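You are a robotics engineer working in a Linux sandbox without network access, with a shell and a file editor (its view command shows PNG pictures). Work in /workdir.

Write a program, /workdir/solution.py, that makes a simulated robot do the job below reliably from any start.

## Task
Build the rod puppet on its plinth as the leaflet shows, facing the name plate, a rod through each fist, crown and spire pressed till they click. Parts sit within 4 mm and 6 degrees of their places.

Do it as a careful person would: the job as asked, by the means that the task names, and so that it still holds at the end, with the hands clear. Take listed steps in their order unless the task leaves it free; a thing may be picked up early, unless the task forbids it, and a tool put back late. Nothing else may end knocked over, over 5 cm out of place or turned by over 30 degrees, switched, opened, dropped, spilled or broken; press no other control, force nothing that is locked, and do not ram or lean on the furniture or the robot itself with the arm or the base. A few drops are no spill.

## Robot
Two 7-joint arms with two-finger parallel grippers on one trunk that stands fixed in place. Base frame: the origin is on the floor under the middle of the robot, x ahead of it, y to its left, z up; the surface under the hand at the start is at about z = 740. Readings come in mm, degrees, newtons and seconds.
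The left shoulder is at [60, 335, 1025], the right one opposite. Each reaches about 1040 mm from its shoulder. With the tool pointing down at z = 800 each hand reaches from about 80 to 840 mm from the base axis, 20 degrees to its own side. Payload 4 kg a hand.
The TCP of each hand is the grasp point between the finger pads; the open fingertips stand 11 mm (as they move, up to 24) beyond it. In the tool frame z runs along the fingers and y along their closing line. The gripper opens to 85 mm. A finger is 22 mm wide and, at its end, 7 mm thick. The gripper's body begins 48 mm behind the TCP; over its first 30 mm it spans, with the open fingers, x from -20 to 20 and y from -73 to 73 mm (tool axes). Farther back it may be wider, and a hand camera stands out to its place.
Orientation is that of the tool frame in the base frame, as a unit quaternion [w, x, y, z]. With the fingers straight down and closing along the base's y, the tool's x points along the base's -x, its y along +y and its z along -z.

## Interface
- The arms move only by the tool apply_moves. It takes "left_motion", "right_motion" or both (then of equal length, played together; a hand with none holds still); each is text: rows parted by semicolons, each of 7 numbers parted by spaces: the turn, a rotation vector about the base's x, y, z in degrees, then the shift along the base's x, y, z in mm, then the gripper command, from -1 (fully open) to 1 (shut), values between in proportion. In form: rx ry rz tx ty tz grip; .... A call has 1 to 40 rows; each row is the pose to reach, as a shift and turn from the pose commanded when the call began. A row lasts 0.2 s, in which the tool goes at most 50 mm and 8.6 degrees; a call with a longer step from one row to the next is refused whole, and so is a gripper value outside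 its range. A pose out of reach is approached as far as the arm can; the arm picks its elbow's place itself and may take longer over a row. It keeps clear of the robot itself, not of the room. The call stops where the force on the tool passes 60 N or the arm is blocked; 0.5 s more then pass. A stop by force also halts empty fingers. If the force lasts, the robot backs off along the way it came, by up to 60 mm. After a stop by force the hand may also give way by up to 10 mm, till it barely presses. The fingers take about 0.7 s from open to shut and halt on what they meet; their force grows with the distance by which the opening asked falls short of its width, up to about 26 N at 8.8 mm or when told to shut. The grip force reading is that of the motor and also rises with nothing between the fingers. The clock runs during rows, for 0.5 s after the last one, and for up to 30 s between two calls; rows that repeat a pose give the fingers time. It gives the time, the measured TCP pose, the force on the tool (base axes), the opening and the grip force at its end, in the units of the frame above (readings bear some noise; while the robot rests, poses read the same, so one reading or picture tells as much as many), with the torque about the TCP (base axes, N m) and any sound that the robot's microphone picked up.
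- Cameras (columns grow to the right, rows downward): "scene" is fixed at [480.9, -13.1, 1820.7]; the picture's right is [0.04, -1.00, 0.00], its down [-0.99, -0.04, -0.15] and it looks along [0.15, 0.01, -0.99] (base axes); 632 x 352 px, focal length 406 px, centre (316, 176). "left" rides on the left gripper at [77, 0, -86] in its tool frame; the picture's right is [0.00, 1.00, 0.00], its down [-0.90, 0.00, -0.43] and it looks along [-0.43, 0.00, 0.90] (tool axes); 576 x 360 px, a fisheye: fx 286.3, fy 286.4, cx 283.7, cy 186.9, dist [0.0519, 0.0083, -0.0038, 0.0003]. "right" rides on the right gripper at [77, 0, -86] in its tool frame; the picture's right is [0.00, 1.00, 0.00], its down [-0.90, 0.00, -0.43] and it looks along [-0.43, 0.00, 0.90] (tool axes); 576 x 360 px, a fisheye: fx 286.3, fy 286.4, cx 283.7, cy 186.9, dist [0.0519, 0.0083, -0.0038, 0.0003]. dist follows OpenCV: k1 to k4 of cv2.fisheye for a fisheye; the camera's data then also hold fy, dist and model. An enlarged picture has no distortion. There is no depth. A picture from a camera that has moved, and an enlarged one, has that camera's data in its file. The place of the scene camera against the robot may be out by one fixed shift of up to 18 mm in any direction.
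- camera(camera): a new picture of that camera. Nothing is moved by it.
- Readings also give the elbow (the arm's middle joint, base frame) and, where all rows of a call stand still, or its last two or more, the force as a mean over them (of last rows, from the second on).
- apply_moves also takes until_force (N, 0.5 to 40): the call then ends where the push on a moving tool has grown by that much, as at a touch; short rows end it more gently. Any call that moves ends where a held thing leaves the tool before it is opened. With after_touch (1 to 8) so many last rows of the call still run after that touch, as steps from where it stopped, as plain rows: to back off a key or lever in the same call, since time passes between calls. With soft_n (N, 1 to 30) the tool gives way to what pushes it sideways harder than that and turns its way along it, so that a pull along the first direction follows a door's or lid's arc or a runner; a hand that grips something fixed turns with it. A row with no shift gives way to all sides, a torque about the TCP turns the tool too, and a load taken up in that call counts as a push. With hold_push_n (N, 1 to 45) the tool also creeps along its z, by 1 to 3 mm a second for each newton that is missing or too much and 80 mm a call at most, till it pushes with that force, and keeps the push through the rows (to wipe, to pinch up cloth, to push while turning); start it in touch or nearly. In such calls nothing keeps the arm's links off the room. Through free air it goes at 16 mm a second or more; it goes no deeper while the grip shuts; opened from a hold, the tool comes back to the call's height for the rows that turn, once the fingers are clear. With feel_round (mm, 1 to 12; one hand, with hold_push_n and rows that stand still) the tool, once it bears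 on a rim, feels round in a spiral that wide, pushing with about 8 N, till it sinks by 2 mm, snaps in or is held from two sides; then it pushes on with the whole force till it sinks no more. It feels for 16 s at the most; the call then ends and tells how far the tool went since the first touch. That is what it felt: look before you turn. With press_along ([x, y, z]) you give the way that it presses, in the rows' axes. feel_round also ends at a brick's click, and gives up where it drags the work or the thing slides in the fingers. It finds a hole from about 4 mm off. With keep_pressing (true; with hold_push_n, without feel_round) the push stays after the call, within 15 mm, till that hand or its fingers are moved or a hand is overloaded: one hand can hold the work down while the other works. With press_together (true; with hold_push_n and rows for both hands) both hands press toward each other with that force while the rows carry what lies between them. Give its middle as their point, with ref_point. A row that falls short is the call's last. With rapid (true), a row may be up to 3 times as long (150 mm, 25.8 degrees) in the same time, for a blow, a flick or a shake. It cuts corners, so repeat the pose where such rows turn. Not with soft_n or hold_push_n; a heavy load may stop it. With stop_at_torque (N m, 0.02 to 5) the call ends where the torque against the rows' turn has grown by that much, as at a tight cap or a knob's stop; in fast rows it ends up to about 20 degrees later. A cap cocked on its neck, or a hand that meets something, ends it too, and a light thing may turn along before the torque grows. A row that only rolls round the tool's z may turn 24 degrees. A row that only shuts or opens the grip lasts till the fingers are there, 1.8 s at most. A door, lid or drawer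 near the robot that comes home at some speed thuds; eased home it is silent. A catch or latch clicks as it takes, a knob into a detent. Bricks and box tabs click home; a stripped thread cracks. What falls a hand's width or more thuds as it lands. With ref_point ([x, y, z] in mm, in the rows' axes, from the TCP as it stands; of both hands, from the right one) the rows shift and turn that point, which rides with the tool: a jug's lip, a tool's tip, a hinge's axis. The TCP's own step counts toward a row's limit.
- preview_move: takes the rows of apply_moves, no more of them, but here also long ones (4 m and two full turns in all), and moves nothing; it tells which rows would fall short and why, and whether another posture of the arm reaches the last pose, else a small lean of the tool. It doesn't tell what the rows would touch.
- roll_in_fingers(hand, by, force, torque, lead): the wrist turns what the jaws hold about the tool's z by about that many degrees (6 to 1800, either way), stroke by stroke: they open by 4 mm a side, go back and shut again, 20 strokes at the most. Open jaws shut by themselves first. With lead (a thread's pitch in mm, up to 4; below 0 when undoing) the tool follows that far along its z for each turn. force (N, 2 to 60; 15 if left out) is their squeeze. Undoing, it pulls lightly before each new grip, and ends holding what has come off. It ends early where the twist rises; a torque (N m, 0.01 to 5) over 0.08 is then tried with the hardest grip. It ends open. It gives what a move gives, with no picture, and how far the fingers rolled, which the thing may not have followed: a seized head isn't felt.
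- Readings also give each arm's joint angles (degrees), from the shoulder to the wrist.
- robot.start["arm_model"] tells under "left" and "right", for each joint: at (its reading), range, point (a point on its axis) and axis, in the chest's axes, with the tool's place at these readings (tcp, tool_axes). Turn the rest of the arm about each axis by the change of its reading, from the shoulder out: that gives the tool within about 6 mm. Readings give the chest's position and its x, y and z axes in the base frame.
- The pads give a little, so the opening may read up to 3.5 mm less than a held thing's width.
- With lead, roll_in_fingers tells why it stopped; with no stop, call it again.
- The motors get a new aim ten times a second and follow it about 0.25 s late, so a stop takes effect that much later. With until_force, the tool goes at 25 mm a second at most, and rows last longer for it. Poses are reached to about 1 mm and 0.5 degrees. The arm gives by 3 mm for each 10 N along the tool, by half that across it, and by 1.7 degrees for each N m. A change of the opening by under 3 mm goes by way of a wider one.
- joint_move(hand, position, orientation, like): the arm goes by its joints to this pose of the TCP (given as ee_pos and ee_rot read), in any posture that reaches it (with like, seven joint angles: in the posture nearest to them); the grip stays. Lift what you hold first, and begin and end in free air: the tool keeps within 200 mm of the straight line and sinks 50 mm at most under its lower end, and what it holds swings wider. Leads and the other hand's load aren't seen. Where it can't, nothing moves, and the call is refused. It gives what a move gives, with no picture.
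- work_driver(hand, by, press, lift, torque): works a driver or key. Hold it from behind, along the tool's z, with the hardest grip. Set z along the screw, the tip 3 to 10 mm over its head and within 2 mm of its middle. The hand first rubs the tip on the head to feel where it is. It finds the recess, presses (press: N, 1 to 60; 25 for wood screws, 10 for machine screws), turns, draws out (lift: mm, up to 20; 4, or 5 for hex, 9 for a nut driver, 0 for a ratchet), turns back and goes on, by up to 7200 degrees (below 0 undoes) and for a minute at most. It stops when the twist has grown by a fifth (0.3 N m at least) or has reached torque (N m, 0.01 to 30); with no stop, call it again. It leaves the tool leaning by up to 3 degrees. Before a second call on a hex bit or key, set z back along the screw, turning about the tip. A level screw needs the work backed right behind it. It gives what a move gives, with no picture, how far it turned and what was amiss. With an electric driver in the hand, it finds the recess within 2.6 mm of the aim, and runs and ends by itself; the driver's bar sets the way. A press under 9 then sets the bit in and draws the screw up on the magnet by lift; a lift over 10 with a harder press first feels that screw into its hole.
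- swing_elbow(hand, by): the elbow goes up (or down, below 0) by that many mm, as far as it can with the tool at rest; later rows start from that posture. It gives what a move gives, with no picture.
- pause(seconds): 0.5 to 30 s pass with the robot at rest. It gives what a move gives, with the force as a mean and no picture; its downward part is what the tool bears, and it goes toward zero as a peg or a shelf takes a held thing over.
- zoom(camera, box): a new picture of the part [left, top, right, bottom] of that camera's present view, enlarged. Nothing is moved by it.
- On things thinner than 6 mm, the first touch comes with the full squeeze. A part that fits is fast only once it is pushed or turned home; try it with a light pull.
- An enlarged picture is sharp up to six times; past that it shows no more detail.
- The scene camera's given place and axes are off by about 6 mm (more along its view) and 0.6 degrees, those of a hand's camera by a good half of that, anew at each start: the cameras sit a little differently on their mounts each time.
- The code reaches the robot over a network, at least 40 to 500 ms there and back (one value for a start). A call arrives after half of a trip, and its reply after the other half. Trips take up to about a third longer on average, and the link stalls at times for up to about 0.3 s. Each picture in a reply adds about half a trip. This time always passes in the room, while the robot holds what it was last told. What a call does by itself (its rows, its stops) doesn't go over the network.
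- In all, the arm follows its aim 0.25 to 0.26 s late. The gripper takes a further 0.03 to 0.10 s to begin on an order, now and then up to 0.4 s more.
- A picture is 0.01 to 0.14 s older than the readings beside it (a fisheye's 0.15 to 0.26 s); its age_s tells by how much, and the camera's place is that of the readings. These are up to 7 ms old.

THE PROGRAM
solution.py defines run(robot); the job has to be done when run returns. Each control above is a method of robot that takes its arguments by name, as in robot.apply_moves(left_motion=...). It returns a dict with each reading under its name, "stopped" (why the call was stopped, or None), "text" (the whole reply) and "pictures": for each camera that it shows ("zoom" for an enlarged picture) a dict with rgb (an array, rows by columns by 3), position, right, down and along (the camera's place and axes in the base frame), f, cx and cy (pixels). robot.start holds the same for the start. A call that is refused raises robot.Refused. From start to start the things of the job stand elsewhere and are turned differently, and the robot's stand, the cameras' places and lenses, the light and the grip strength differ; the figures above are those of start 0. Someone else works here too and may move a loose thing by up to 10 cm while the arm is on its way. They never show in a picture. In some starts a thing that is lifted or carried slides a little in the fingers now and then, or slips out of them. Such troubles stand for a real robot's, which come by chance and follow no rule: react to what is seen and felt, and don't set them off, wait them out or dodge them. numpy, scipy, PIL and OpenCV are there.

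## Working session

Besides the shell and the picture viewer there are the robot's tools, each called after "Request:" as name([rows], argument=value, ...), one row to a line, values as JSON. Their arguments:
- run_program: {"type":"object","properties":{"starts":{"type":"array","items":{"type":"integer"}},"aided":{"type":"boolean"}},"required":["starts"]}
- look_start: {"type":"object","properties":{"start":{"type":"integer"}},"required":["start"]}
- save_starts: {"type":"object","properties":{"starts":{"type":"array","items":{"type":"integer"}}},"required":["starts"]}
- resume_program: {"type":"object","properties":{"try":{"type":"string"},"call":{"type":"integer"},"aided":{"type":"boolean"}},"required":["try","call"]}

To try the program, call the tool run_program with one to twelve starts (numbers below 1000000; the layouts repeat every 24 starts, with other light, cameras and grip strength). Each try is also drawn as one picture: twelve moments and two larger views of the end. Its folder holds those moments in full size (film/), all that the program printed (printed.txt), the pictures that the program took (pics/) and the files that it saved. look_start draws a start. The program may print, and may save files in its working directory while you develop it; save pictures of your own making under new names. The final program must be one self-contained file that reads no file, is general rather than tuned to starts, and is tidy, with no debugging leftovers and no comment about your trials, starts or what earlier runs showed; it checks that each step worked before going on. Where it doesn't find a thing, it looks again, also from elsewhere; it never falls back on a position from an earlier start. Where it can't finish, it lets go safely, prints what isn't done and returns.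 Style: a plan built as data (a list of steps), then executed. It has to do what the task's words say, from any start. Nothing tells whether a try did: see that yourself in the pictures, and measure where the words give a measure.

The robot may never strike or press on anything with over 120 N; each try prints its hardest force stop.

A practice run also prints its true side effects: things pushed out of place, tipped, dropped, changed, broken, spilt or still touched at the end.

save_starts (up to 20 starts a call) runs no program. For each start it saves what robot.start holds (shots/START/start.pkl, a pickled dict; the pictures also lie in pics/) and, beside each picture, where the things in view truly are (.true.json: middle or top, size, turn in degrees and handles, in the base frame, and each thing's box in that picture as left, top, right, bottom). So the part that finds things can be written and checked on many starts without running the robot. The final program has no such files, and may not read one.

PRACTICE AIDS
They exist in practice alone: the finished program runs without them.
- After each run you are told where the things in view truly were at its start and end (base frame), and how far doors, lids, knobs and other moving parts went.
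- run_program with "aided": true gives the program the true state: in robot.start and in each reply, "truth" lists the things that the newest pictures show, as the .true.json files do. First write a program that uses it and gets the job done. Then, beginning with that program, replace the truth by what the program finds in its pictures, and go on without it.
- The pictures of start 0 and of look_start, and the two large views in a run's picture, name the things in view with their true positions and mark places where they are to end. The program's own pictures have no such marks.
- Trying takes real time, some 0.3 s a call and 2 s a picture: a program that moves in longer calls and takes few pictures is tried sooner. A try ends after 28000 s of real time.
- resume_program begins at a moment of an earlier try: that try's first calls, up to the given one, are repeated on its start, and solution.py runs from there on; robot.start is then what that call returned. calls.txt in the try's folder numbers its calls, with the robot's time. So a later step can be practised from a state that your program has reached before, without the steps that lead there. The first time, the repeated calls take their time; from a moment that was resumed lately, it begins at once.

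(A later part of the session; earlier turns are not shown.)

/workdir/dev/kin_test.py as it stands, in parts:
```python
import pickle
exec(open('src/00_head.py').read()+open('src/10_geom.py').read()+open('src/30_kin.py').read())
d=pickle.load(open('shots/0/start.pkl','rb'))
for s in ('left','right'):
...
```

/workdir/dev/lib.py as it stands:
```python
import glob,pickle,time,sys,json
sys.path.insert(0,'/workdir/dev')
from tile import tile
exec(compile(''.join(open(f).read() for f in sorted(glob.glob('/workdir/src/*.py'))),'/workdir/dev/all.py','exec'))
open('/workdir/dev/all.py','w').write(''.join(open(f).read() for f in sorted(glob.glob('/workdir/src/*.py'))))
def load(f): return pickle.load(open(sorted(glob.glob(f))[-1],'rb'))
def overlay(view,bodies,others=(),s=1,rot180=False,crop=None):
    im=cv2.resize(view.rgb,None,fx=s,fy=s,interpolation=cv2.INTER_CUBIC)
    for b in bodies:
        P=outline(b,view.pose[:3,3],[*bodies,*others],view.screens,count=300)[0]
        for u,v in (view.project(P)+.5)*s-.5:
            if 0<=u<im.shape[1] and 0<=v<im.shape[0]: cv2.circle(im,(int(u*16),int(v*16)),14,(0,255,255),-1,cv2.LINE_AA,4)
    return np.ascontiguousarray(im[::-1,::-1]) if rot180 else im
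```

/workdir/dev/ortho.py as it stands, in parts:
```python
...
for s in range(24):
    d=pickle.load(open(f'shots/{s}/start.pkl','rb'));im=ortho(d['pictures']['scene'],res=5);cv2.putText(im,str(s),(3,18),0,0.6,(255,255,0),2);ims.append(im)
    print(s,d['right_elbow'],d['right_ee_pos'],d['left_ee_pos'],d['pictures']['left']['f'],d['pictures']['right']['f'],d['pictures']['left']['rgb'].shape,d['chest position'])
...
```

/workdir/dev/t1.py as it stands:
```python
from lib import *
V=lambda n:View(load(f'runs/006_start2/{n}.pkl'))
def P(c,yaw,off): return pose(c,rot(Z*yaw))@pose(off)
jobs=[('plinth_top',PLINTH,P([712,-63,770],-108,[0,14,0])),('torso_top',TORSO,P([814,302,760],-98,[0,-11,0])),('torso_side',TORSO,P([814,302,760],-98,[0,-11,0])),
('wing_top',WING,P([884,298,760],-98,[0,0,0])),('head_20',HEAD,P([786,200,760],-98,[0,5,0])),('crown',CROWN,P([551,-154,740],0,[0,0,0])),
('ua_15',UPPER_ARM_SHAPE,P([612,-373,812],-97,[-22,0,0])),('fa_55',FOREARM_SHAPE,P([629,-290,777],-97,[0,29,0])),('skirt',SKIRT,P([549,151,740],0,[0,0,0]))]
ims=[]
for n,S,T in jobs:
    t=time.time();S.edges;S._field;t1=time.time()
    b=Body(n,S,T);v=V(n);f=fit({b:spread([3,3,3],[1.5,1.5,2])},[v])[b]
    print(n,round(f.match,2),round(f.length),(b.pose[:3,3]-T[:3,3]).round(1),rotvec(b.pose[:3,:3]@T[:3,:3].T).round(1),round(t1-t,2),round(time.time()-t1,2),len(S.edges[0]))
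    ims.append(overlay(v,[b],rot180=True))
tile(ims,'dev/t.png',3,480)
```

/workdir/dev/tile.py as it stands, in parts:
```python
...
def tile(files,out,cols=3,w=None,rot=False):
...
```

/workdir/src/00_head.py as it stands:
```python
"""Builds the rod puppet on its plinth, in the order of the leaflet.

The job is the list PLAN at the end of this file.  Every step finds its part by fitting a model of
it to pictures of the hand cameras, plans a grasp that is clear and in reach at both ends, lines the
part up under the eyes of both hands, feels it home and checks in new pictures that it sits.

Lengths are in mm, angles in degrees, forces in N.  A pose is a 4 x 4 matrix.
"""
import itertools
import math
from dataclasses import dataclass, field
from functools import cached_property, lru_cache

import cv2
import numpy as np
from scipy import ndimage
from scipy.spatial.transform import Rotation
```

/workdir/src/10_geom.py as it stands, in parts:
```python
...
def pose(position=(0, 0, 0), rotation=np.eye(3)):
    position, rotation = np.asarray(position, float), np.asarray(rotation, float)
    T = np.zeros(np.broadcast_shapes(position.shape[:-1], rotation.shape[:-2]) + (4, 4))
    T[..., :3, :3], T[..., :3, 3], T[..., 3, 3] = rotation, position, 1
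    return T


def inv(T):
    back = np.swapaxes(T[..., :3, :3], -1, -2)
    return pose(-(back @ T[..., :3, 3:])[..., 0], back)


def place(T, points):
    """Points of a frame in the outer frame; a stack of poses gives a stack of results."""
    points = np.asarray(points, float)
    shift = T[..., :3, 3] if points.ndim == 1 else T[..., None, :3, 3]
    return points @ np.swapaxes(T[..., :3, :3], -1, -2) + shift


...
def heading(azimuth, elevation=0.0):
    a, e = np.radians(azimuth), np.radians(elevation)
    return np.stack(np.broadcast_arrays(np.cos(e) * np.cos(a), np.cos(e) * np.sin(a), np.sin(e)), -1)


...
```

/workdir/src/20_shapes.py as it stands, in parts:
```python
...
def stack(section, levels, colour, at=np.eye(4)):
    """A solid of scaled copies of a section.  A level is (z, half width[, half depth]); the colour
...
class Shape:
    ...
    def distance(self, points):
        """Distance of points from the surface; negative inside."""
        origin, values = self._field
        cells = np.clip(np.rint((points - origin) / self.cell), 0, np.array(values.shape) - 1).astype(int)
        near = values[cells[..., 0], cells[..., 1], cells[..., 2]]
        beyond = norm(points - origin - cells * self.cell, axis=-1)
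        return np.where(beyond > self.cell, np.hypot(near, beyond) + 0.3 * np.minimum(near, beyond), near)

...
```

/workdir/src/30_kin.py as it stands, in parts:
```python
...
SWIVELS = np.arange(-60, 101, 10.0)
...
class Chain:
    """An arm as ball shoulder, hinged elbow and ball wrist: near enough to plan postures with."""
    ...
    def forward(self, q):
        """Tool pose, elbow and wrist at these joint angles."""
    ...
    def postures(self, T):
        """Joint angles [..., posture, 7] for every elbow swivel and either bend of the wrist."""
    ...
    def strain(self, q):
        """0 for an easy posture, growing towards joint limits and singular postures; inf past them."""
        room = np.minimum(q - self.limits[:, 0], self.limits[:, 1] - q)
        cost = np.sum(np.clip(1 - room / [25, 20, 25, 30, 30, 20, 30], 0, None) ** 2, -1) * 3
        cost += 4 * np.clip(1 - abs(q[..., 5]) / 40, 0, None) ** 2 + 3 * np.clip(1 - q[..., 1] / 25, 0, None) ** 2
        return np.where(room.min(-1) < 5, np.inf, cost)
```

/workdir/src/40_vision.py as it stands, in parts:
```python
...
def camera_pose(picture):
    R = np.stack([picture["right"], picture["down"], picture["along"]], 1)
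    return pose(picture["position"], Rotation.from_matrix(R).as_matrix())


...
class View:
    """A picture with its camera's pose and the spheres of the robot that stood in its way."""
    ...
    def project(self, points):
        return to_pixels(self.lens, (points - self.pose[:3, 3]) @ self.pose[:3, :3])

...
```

```bash
cd /workdir && python3 dev/t1.py; cat dev/tile.py dev/rect.py dev/showpart.py dev/collect_base.py dev/base.py; echo $PYTHONPATH
```

```text
plinth_top 1.0 735 [ 0.8  1.8 -2. ] [-0.   0.  -0.1] 1.22 0.27 860
torso_top 0.71 564 [ 1.  -1.6  1.4] [ 0.4 -0.7 -0. ] 1.06 0.24 5706
torso_side 0.76 500 [-4.2 -1.8  4.7] [-0.8 -2.1  0.4] 0.0 0.25 5706
wing_top 0.73 322 [ 0.9 -1.8  0.5] [-0.  -1.   0.5] 0.57 0.24 2258
head_20 0.8 270 [ 2.9 -3.4 -0.2] [ 0.  -0.1  0.7] 0.35 0.22 7512
crown 0.93 235 [3.6 1.1 1.7] [ 0.2 -1.1 -0. ] 0.2 0.23 3456
ua_15 0.75 293 [0.5 0.3 1.3] [ 3.4 -0.1  0.1] 0.27 0.21 8344
fa_55 0.89 226 [0.6 1.  0.9] [ 1.1 -3.2 -0.6] 0.18 0.2 6512
skirt 0.93 366 [ 2.2 -2.7 -5.2] [-0.2  2.5  0.1] 1.84 0.18 5568
import sys
from PIL import Image,ImageDraw
def tile(files,out,cols=3,w=None,rot=False):
    ims=[Image.open(f).convert('RGB') if isinstance(f,str) else Image.fromarray(f) for f in files]
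    if rot: ims=[i.rotate(180) for i in ims]
    if w: ims=[i.resize((w,int(i.height*w/i.width)),Image.LANCZOS) for i in ims]
    W=max(i.width for i in ims);H=max(i.height for i in ims)
    M=Image.new('RGB',(W*cols,H*((len(ims)+cols-1)//cols)))
    for k,i in enumerate(ims):
        if isinstance(files[k],str): ImageDraw.Draw(i).text((3,3),files[k].split('/')[-1][:-4],fill=(255,0,255))
        M.paste(i,((k%cols)*W,(k//cols)*H))
    M.save(out)
if __name__=='__main__':
    a=sys.argv
    tile(a[4:],a[1],abs(int(a[2])),int(a[3]) or None,int(a[2])<0)
import pickle,numpy as np,cv2,sys
sys.path.insert(0,'/workdir/dev')
from tile import tile
from base import qR
def rect(cam,O,ex,ey,xr,yr,s=4,grid=10,lab=2):
    xs=np.arange(xr[0],xr[1],1/s);ys=np.arange(yr[1],yr[0],-1/s)
    P=np.array(O)+xs[None,:,None]*np.array(ex)+ys[:,None,None]*np.array(ey)-cam['position']
    u=cam['cx']+cam['f']*(P@cam['right'])/(P@cam['along'])-.5;v=cam['cy']+cam['f']*(P@cam['down'])/(P@cam['along'])-.5
    im=cv2.remap(cam['rgb'],u.astype('f4'),v.astype('f4'),cv2.INTER_CUBIC);im=(255*(im/255.)**0.7).astype('u1');g=im.copy()
    for x in range(int(np.ceil(xr[0]/grid))*grid,xr[1],grid):
        c=int(round((x-xr[0])*s));g[:,c]=(255,0,255) if x==0 else (0,255,255)
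    for y in range(int(np.ceil(yr[0]/grid))*grid,yr[1]+1,grid):
        c=min(int(round((yr[1]-y)*s)),len(ys)-1);g[c]=(255,0,255) if y==0 else (0,255,255)
    im=cv2.addWeighted(im,.6,g,.4,0)
    for x in range(int(np.ceil(xr[0]/grid/lab))*grid*lab,xr[1],grid*lab): cv2.putText(im,str(x),(int((x-xr[0])*s)-6,10),0,0.35,(255,0,0))
    for y in range(int(np.ceil(yr[0]/grid/lab))*grid*lab,yr[1],grid*lab): cv2.putText(im,str(y),(0,int((yr[1]-y)*s)+3),0,0.35,(255,0,0))
    return im
if __name__=='__main__':
    L=lambda n:pickle.load(open(f'runs/007_start2/{n}.pkl','rb'))
    ims=[]
    for n,ax in(('g_side_open',0),('g_front_open',1),('g_front_shut',1)):
        c=L(n);print(c['state'],c['position'])
        p=np.array([519.3,-150.3,1051.5]) if ax==0 else np.array([518.7,-149.6,1050.8])
        ims.append(rect(c,p,[-1,0,0],[0,0,1],(-90,110),(-40,200),2.5))
    c=L('own_shut');R=np.diag([-1.,1,-1]);ims.append(rect(c,np.array([519.3,-150.3,1051.5])+R@[11,0,0],[0,1,0],[0,0,1],(-50,50),(-30,50),5,5))
    tile(ims,'dev/t.png',4)
import sys,glob;sys.path.insert(0,'/workdir/dev')
from rect import *
def sp(f,plane,xr,yr,s,off=0,grid=5):
    c=pickle.load(open(glob.glob(f)[-1],'rb'));T=c['extra']['part'];ax={'x':0,'y':1,'z':2}
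    a,b=ax[plane[0]],ax[plane[1]];n=3-a-b
    return rect(c,T[:3,3]+off*T[:3,n],T[:3,a],T[:3,b],xr,yr,s,grid)
if __name__=='__main__':
    g=lambda n:f'runs/009*/{n}.pkl'
    ims=[sp(g('ua_front'),'xz',(-35,35),(-5,65),7),sp(g('ua_side'),'yz',(-35,35),(-5,65),7,-22),sp(g('ua_below'),'xy',(-35,35),(-35,35),7,32),
         sp(g('fa_back'),'xz',(-18,18),(-3,33),13.6,30),sp(g('rod_low'),'xz',(-18,18),(-8,28),13.6),sp(g('torso_side'),'yz',(-35,35),(-5,65),7),sp(g('torso_below'),'xy',(-40,40),(-40,40),6.1),
         sp(g('spire_front'),'xz',(-20,20),(-4,36),12.2),sp(g('belt_front'),'xz',(-25,25),(-20,30),9.8)]
    tile(ims,'dev/t.png',3)
import pickle
from PIL import Image
def qR(q): return Rotation.from_quat([q[1],q[2],q[3],q[0]]).as_matrix()
def Rq(R):
    x,y,z,w=Rotation.from_matrix(R).as_quat(); return [float(v) for v in (w,x,y,z)]
def campose(p): return pose(p['position'],np.stack([p['right'],p['down'],p['along']],1))
class H:
    def __init__(s,robot,side):
        s.r=robot;s.side=side;S=robot.start;s.chain=Chain(S['arm_model'][side],np.array(S['chest position']));s.read(S);s.aim=s.T;s.g=-1
        s.lens=S['pictures'][side];s.mount=inv(s.T)@campose(s.lens)
    def read(s,r):
        s.last=r;s.T=pose(r[s.side+'_ee_pos'],qR(r[s.side+'_ee_rot']));s.q=np.array(r[s.side+'_joint angles']);s.w=r[s.side+'_width'];s.F=np.array(r[s.side+'_force'])
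    def line(s,T=None,w=None,step=40,hold=0,**k):
        T=s.aim if T is None else T
        if w is not None:s.g=1-w/42.5
        d,a=gap(T,s.aim);n=min(40-hold,max(1,math.ceil(max(d/step,a/8))))
        W=list(between(s.aim,T,np.arange(1,n+1)/n))+[T]*hold
        rows=';'.join(' '.join('%.3f'%v for v in [*rotvec(P[:3,:3]@s.aim[:3,:3].T),*(P[:3,3]-s.aim[:3,3]),s.g]) for P in W)
        r=s.r.apply_moves(**{s.side+'_motion':rows},**k);s.read(r);s.aim=s.T if r['stopped'] else T
        return r
    def best(s,Ts):
        Q=s.chain.postures(np.array(Ts));c=s.chain.strain(Q).max(0)
        _,e,w=s.chain.forward(Q)
        c=c+np.where(e[...,1].min(0)<-500,np.inf,0)+np.where(w[...,1].min(0)<-560,np.inf,0)+np.where(np.minimum(w[...,2],e[...,2]).min(0)<880,np.inf,0)+np.tile((SWIVELS-20)/60,2)**2*.5+abs(Q[0]-s.q).max(-1)/150
        c=c+np.where(abs(Q-Q[0]).max((0,-1))>90,np.inf,0)
        k=np.argmin(c);return c[k],Q[0,k]
    def jump(s,T,*also):
        c,q=s.best([T,*also]);assert c<99,('unreachable',T)
        try:r=s.r.joint_move(hand=s.side,position=T[:3,3].tolist(),orientation=Rq(T[:3,:3]),like=q.tolist())
        except s.r.Refused as e: print('refused',e,q.round(),s.q);return False
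        s.read(r);s.aim=s.T if r['stopped'] else T
        if r['stopped'] or abs(s.q-q).max()>15:print('jump',r['stopped'],q.round(),s.q)
        return True
    def view_pose(s,P,d,direction,roll=0,off=12):
        # direction: from camera to target
        R=axes_from(direction,np.cross(Z,direction) if abs(direction[2])<.99 else Y)@rot(Z*(roll+90))@rot(X*-off)
        return pose(P-d*unit(direction),R)@inv(s.mount)
    def snap(s,P,size,name=None,extra=None):
        c=s.lens;x,y,z=place(inv(s.T@s.mount),P);r=math.hypot(x,y);t=math.atan2(r,z);k=c['dist'];td=t*(1+k[0]*t**2+k[1]*t**4+k[2]*t**6+k[3]*t**8)
        u,v=c['cx']+c['f']*td*x/max(r,1e-9),c['cy']+c['fy']*td*y/max(r,1e-9);h=max(48,size/2/norm([x,y,z])*286)
        r=s.r.zoom(camera=s.side,box=[int(max(0,u-h)),int(max(0,v-h)),int(min(576,u+h)),int(min(360,v+h))])
        z=r['pictures']['zoom'];z.update(truth=r.get('truth'),tool=s.T,side=s.side,w=s.w,extra=extra)
        if name:pickle.dump(z,open(name+'.pkl','wb'))
        return z
def tool(P,az,tilt,depth=0,top=True,closing=None):
    z=heading(az,tilt-90);y=heading(az-90 if top else az+90) if closing is None else closing
    return pose(np.array(P)-depth*z,axes_from(z,y))
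def truth(r,name):
    t=r['truth'];t=t['things'] if isinstance(t,dict) else t
    return [x for x in t if x['name']==name]
import numpy as np, math, pickle, json
from scipy.spatial.transform import Rotation as Rot
from PIL import Image
def qR(q): return Rot.from_quat([q[1],q[2],q[3],q[0]]).as_matrix()
def Rq(R):
    x,y,z,w=Rot.from_matrix(R).as_quat(); return [w,x,y,z]
def Rz(a): return Rot.from_euler('z',a,degrees=True).as_matrix()
def Ry(a): return Rot.from_euler('y',a,degrees=True).as_matrix()
def Rx(a): return Rot.from_euler('x',a,degrees=True).as_matrix()
DOWN=np.diag([-1.,1,-1])
class Arm:
    def __init__(s,robot,side):
        s.r=robot;s.side=side;s.g=-1;s.p=np.array(robot.start[side+'_ee_pos'],float);s.R=qR(robot.start[side+'_ee_rot']);s.last=robot.start
    def go(s,p=None,R=None,g=None,step=45,**k):
        p=s.p if p is None else np.array(p,float);R=s.R if R is None else R
        if g is not None:s.g=g
        while True:
            rv=Rot.from_matrix(R@s.R.T).as_rotvec(degrees=True);d=p-s.p
            n=max(1,int(math.ceil(max(np.linalg.norm(rv)/8,np.linalg.norm(d)/step))))
            m=min(n,40)
            rows=';'.join(' '.join('%.3f'%v for v in [*(rv*i/n),*(d*i/n),s.g]) for i in range(1,m+1))
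            r=s.r.apply_moves(**{s.side+'_motion':rows},**k);s.last=r
            s.p=s.p+d*m/n;s.R=Rot.from_rotvec(rv*m/n,degrees=True).as_matrix()@s.R
            if r['stopped']:
                print('stopped',r['text']);s.p=np.array(r[s.side+'_ee_pos']);s.R=qR(r[s.side+'_ee_rot']);return r
            if m==n:return r
CAMP=np.array([77,0,-86.]);CAMA=np.array([-0.43,0,0.903])
def look_pose(target,dist,az,el):
    # camera looks at target; az: heading of view direction, el: angle below horizontal
    a=np.array([math.cos(math.radians(el))*math.cos(math.radians(az)),math.cos(math.radians(el))*math.sin(math.radians(az)),-math.sin(math.radians(el))])
    R=Rz(az)@Ry(-(90-el-25.46))@DOWN
    c=np.array(target)-a*dist
    return c-R@CAMP,R
def fish(cam,P):
    d=np.array(P,float)-cam['position'];x,y,z=d@cam['right'],d@cam['down'],d@cam['along']
    r=math.hypot(x,y);t=math.atan2(r,z);k=cam['dist'];td=t*(1+k[0]*t**2+k[1]*t**4+k[2]*t**6+k[3]*t**8)
    return cam['cx']+cam['f']*td*x/max(r,1e-9),cam['cy']+cam['fy']*td*y/max(r,1e-9)
def camnow(robot,A):
    c=dict(robot.start['pictures'][A.side]);R0=qR(robot.start[A.side+'_ee_rot']);p0=np.array(robot.start[A.side+'_ee_pos'])
    R=qR(A.last[A.side+'_ee_rot']);p=np.array(A.last[A.side+'_ee_pos']);M=R@R0.T
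    c['position']=p+M@(c['position']-p0)
    for k in('right','down','along'):c[k]=M@c[k]
    return c
def snap(robot,A,P,size,name):
    c=camnow(robot,A);u,v=fish(c,P);h=max(48,size/2/np.linalg.norm(np.array(P)-c['position'])*286)
    r=robot.zoom(camera=A.side,box=[int(max(0,u-h)),int(max(0,v-h)),int(min(576,u+h)),int(min(360,v+h))])
    z=r['pictures']['zoom'];z['truth']=r.get('truth');z['state']={k:r[k] for k in r if k.endswith(('ee_pos','ee_rot','width'))} or {k:A.last[k] for k in A.last if k.endswith(('ee_pos','ee_rot','width'))}
    pickle.dump(z,open(name+'.pkl','wb'));Image.fromarray(z['rgb'][::-1,::-1]).save(name+'.png');return r
def look2(target,dist,az,el,off=12):
    p,R=look_pose(target,dist,az,el+0);c=p+R@CAMP
    R=Rz(az)@Ry(-(90-el-25.46+off))@DOWN
    return c-R@CAMP,R
def truth(r,name): 
    t=r['truth'];t=t['things'] if isinstance(t,dict) else t
    return [x for x in t if x['name']==name]
```

View /workdir/dev/t.png

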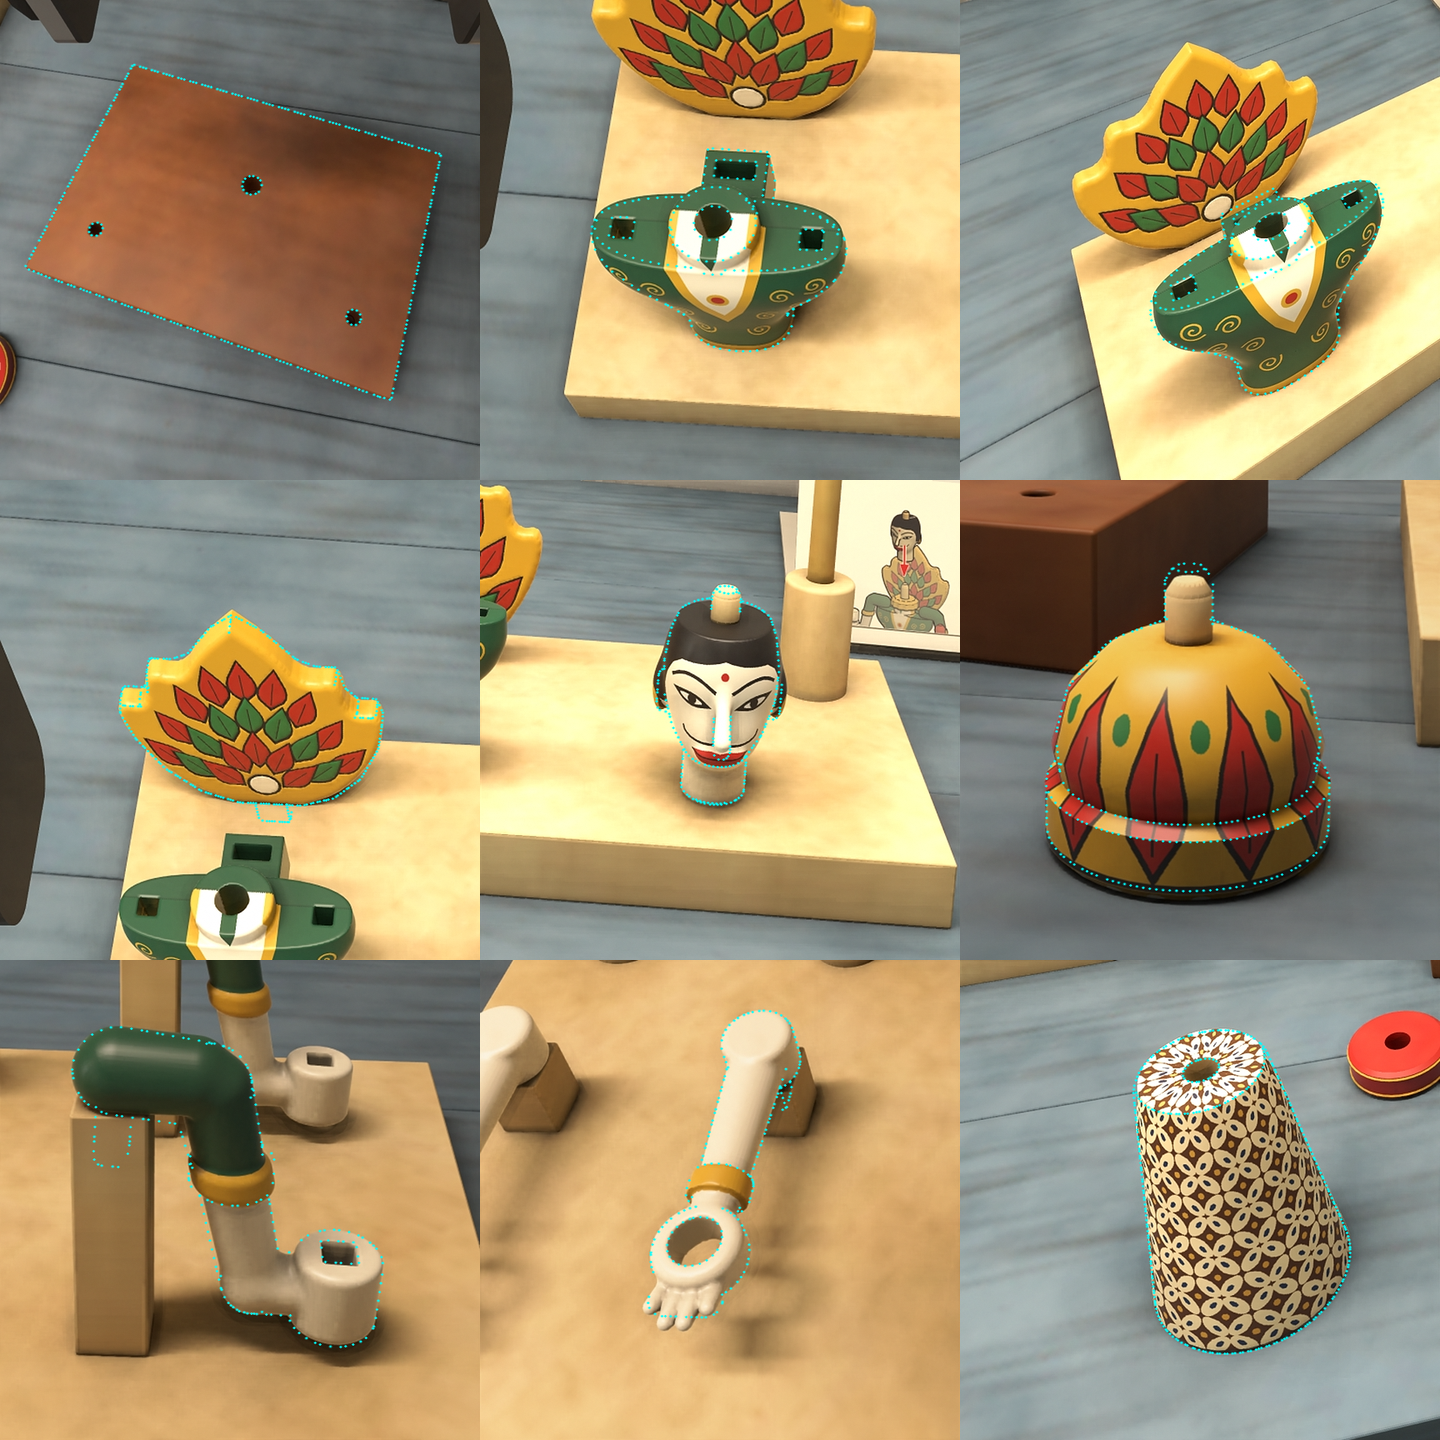

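View /workdir/start0/pics/000_scene.png

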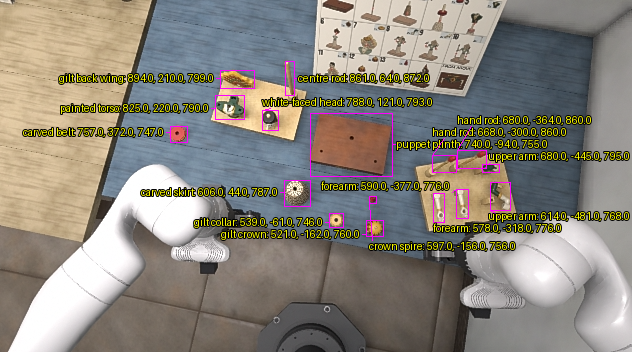

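```bash
cd /workdir && df -h . | tail -1 && cat > dev/m2.py <<'E'
from lib import *
S=load('shots/0/start.pkl')
print(S['arm_model']['right']['range'],S['arm_model']['left']['range'],S.keys())
print({k:(v if k!='rgb' else v.shape) for k,v in S['pictures']['scene'].items()})
ims=[]
for s in range(24):
    S=load(f'shots/{s}/start.pkl');v=View(S['pictures']['scene'])
    xs=np.arange(1250,150,-5.);ys=np.arange(700,-900,-5.)
    P=np.stack(np.broadcast_arrays(xs[:,None],ys[None],740.),-1)
    im=cv2.remap(v.rgb,v.project(P).astype('f4'),None,cv2.INTER_LINEAR)
    for y in(-600,-700): im[:,int((700-y)/5)]=(255,0,0)
    for x in(400,900): im[int((1250-x)/5),::3]=(255,255,0)
    cv2.putText(im,str(s),(2,14),0,.5,(255,0,255),2);ims.append(im)
tile(ims,'dev/t.png',5)
E
python3 dev/m2.py
```

```text
/dev/vda        252G  1.6G   80G   2% /
[[-175.0, 175.0], [-126.0, 126.0], [-175.0, 175.0], [2.0, 145.0], [-175.0, 175.0], [-117.0, 117.0], [-175.0, 175.0]] [[-175.0, 175.0], [-126.0, 126.0], [-175.0, 175.0], [2.0, 145.0], [-175.0, 175.0], [-117.0, 117.0], [-175.0, 175.0]] dict_keys(['stopped', 'text', 'time_s', 'left_ee_pos', 'left_ee_rot', 'left_force', 'left_wrist_torque', 'left_width', 'left_grip_force', 'left_joint angles', 'left_elbow', 'right_ee_pos', 'right_ee_rot', 'right_force', 'right_wrist_torque', 'right_width', 'right_grip_force', 'right_joint angles', 'right_elbow', 'chest position', 'chest axes', 'pictures', 'arm_model'])
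{'position': array([ 480.9,  -13.1, 1820.7]), 'right': array([ 0.0395, -0.9992,  0.    ]), 'down': array([-0.9878, -0.039 , -0.1508]), 'along': array([ 0.1507,  0.006 , -0.9886]), 'f': 406.4, 'cx': 316.0, 'cy': 176.0, 'age_s': 0.026, 'rgb': (352, 632, 3)}
```

View /workdir/dev/t.png

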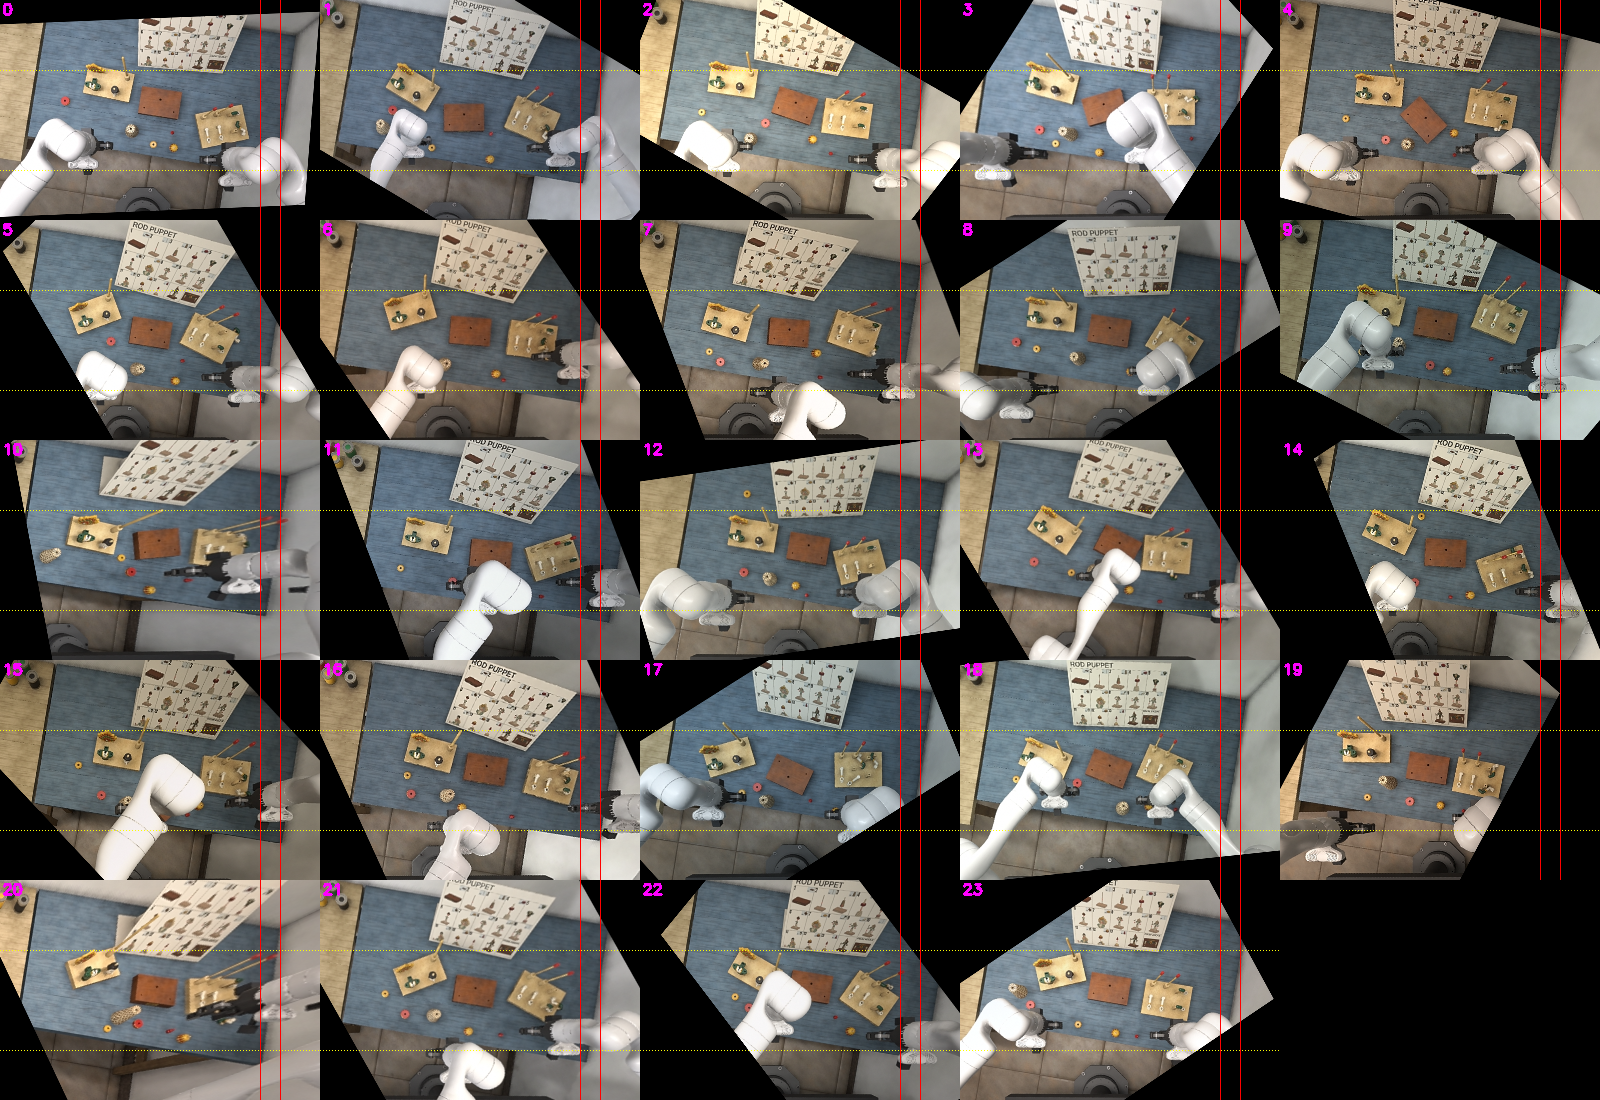

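```bash
cd /workdir
python3 - <<'E'
import re
s=open('src/00_head.py').read()
s=s.replace("from scipy.spatial.transform import Rotation","from scipy.sparse.csgraph import dijkstra\nfrom scipy.spatial.transform import Rotation")
open('src/00_head.py','w').write(s)
E
cat > src/50_room.py <<'E'

# ------------------------------------------------------------------------------- room and clearance

WALL_POINT, WALL_NORMAL = np.array([400, -600, 0.0]), heading(81)
TRUNK = np.array([(0, 0, z, 150) for z in (750, 870, 990)]
                 + [(60, y, z, 60) for y in (-335, 335) for z in (780, 860, 940)], float)


class Trouble(Exception):
    """Something didn't go as planned."""


def finger_end(opening):
    """How far the fingertips stand beyond the TCP."""
    return min(24, math.sqrt(57.15 ** 2 - (opening / 2 - 5) ** 2) - 32)


@lru_cache(maxsize=None)
def gripper(opening):
    """Spheres (x, y, z, radius) that fill a hand in its tool frame."""
    w, e = opening / 2, finger_end(opening)
    knuckle = np.array([55 + opening / 12, -64 - opening / 3.7])
    finger = [(x, w + 3.2, e - z, 3.2) for x in (-8, -2.7, 2.7, 8) for z in (3.2, 9, 15, 21, 27, 34)]
    finger += [(x, w + y, e - 1, 1) for x in (-10, 10) for y in (1, 6)]
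    finger += [(x, w + 8, e - z, 4.8) for x in (-3, 3) for z in (9, 16, 23, 30, 36)]
    finger += [(x, w + 16, e - 44, 8) for x in (-6, 6)]
    for t in (0, 0.3, 0.6):
        finger += [(x, w + 6 + t * (6.7 - w), e - 43 - t * (33 + e), 6.5) for x in (-13, 0, 13)]
    for t in (0, 0.33, 0.66, 1):
        finger += [(x, *(1 - t) * np.array([w + 26, e - 48]) + t * knuckle, 9) for x in (-7, 7)]
    finger += [(x, 11, -60, 11) for x in (-6, 6)] + [(0, 22, -82, 20), (0, 42, -82, 14), (58, 27, -151, 25)]
    body = [(0, 0, -115, 41), (0, 0, -145, 44), (0, 0, -180, 47), (0, 0, -220, 47), (0, 0, -260, 48), (0, 0, -305, 56),
            (-40, 0, -92, 18), (-40, 0, -113, 18), (82, 0, -100, 20), (62, 0, -113, 13), (44, 0, -122, 13),
            (58, 0, -151, 25)]
    return np.vstack([finger, np.array(finger) * [1, -1, 1, 1], body])


def moved(T, spheres):
    centres = place(T, spheres[:, :3])
    return np.concatenate([centres, np.broadcast_to(spheres[:, 3:], centres.shape[:-1] + (1,))], -1)


def apart(spheres, others):
    """The least distance between each set of spheres and one other set."""
    sets = spheres.reshape(-1, *spheres.shape[-2:])
    least = np.empty(len(sets))
    for i, own in enumerate(sets):
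        squares = np.sum(own[:, :3] ** 2, 1)[:, None] + np.sum(others[:, :3] ** 2, 1) - 2 * own[:, :3] @ others[:, :3].T
        least[i] = (np.sqrt(np.maximum(squares, 0)) - own[:, 3:] - others[:, 3]).min()
    return least.reshape(spheres.shape[:-2])


def bounds_clearance(points):
    return np.minimum(points[..., 2] - TABLE_Z, (points - WALL_POINT) @ WALL_NORMAL)


def clearance(spheres, bodies, enough=40.0, bounded=True):
    """The least distance of each set of spheres from the bodies, the table and the wall."""
    points, radii = spheres[..., :3].reshape(-1, 3), spheres[..., 3].ravel()
    free = np.minimum(bounds_clearance(points) - radii, enough) if bounded else np.full(len(points), enough)
    squares = np.sum(points ** 2, 1)
    for body in bodies:
        centre = body.centre
        near = squares - 2 * points @ centre + centre @ centre < (body.shape.radius + radii + enough) ** 2
        if near.any():
            free[near] = np.minimum(free[near], body.distance(points[near]) - radii[near])
    return free.reshape(spheres.shape[:-1]).min(-1)
E
cat > src/55_hand.py <<'E'

# ------------------------------------------------------------------------------------------- hands

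TRANSIT_MARGIN = 28.0


class Hand:
    """One arm with its gripper and camera."""

    def __init__(self, robot, side, things):
        self.robot, self.side, self.things = robot, side, things
        self.chain = Chain(robot.start["arm_model"][side], np.array(robot.start["chest position"]))
        self.other = self.load = self.hold = None
        self.read(robot.start)
        self.aim, self.opening = self.tool, 85.0
        self.lens = robot.start["pictures"][side]
        self.mount = inv(self.tool) @ camera_pose(self.lens)
        self.correction = np.eye(4)

    def read(self, reply):
        w, x, y, z = reply[f"{self.side}_ee_rot"]
        self.tool = pose(reply[f"{self.side}_ee_pos"], Rotation.from_quat([x, y, z, w]).as_matrix())
        self.q = np.array(reply[f"{self.side}_joint angles"], float)
        self.force = np.array(reply[f"{self.side}_force"], float)
        self.width = reply[f"{self.side}_width"]
        if self.load:
            self.load.pose = self.tool @ self.hold

    def call(self, control, **arguments):
        reply = control(**arguments)
        self.other.read(reply)
        self.read(reply)
        return reply

    def rest(self, seconds=0.5):
        return self.call(self.robot.pause, seconds=seconds)

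    @property
    def obstacles(self):
        return [b for b in self.things if b.pose is not None and b is not self.load and b is not self.other.load]

    def spheres(self, q=None, tool=None):
        """The spheres of arm, hand and load: as they are now, or in these postures."""
        if q is None:
            q, tool = self.q, self.tool
        own, elbow, wrist = self.chain.forward(q)
        shares = np.linspace(0, 1, 7)[:, None]
        elbow, wrist = elbow[..., None, :], wrist[..., None, :]
        links = np.concatenate([self.chain.shoulder + shares[1:] * (elbow - self.chain.shoulder),
                                elbow + shares[1:] * (wrist - elbow)], -2)
        links = np.concatenate([links, np.full(links.shape[:-1] + (1,), 55.0)], -1)
        carried = gripper(round(min(85, max(self.width, 0))))
        if self.load:
            cloud = self.load.shape.cloud
            cloud = cloud[::max(1, len(cloud) // 80)]
            carried = np.vstack([carried, np.c_[place(self.hold, cloud), np.full(len(cloud), 2.0)]])
        return np.concatenate([links, moved(own if tool is None else tool, carried)], -2)

    def clearance(self, q, tool=None):
        spheres = self.spheres(q, tool)
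        return np.minimum.reduce([clearance(spheres, self.obstacles), apart(spheres, self.other.spheres()),
                                  apart(spheres[..., 6:, :], TRUNK)])

    def efforts(self, ways):
        """For each way (a few tool poses) and posture: what it costs, and the joint angles."""
        q = self.chain.postures(ways)
        elbow = self.chain.forward(q)[1]
        cost = self.chain.strain(q) + np.tile((SWIVELS - 15) / 70, 2) ** 2
        cost += np.clip(120 - bounds_clearance(elbow), 0, None) / 40
        cost[(bounds_clearance(elbow) < 70) | (elbow[..., 1] * self.chain.outward < 60)] = np.inf
        steps = abs(np.diff(q, axis=1, append=q[:, -1:])).max((1, 3))
        return np.where(steps < 50, cost.max(1), np.inf), q[:, 0]

    def go(self, ways, costs=0.0, margin=4.0):
        """Goes to the start of the cheapest way that it can reach, and tells which that is."""
        effort, q = self.efforts(ways)
        effort = effort + abs(q - self.q).max(-1) / 80 + np.reshape(costs, (-1, 1))
        order = np.argsort(effort, axis=None)[:min(300, np.isfinite(effort).sum())]
        attempts = 0
        for i, k in zip(*np.unravel_index(order, effort.shape)):
            if attempts < 6 and self.clearance(q[i, k], ways[i, 0]) >= margin:
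                attempts += 1
                if self._travel(ways[i, 0], q[i, k]):
                    return i
        raise Trouble(f"the {self.side} hand finds no clear way")

    def _travel(self, target, goal):
        for _ in range(3):
            route = self._route(target, goal)
            if route is None:
                return False
            try:
                for q in route[:-1]:
                    self._joint_move(self.chain.forward(q)[0], q)
                self._joint_move(target, goal)
                return True
            except self.robot.Refused:
                self.refused.append(q if len(route) > 1 else goal)
        return False

    def _joint_move(self, target, q):
        x, y, z, w = Rotation.from_matrix(target[:3, :3]).as_quat().tolist()
        reply = self.call(self.robot.joint_move, hand=self.side, position=target[:3, 3].tolist(),
                          orientation=[w, x, y, z], like=q.tolist())
        self.aim = self.tool if reply["stopped"] else target
        if reply["stopped"]:
            raise Trouble(f"the {self.side} arm was stopped: {reply['stopped']}")
E
echo
```

```text
(no output)
```

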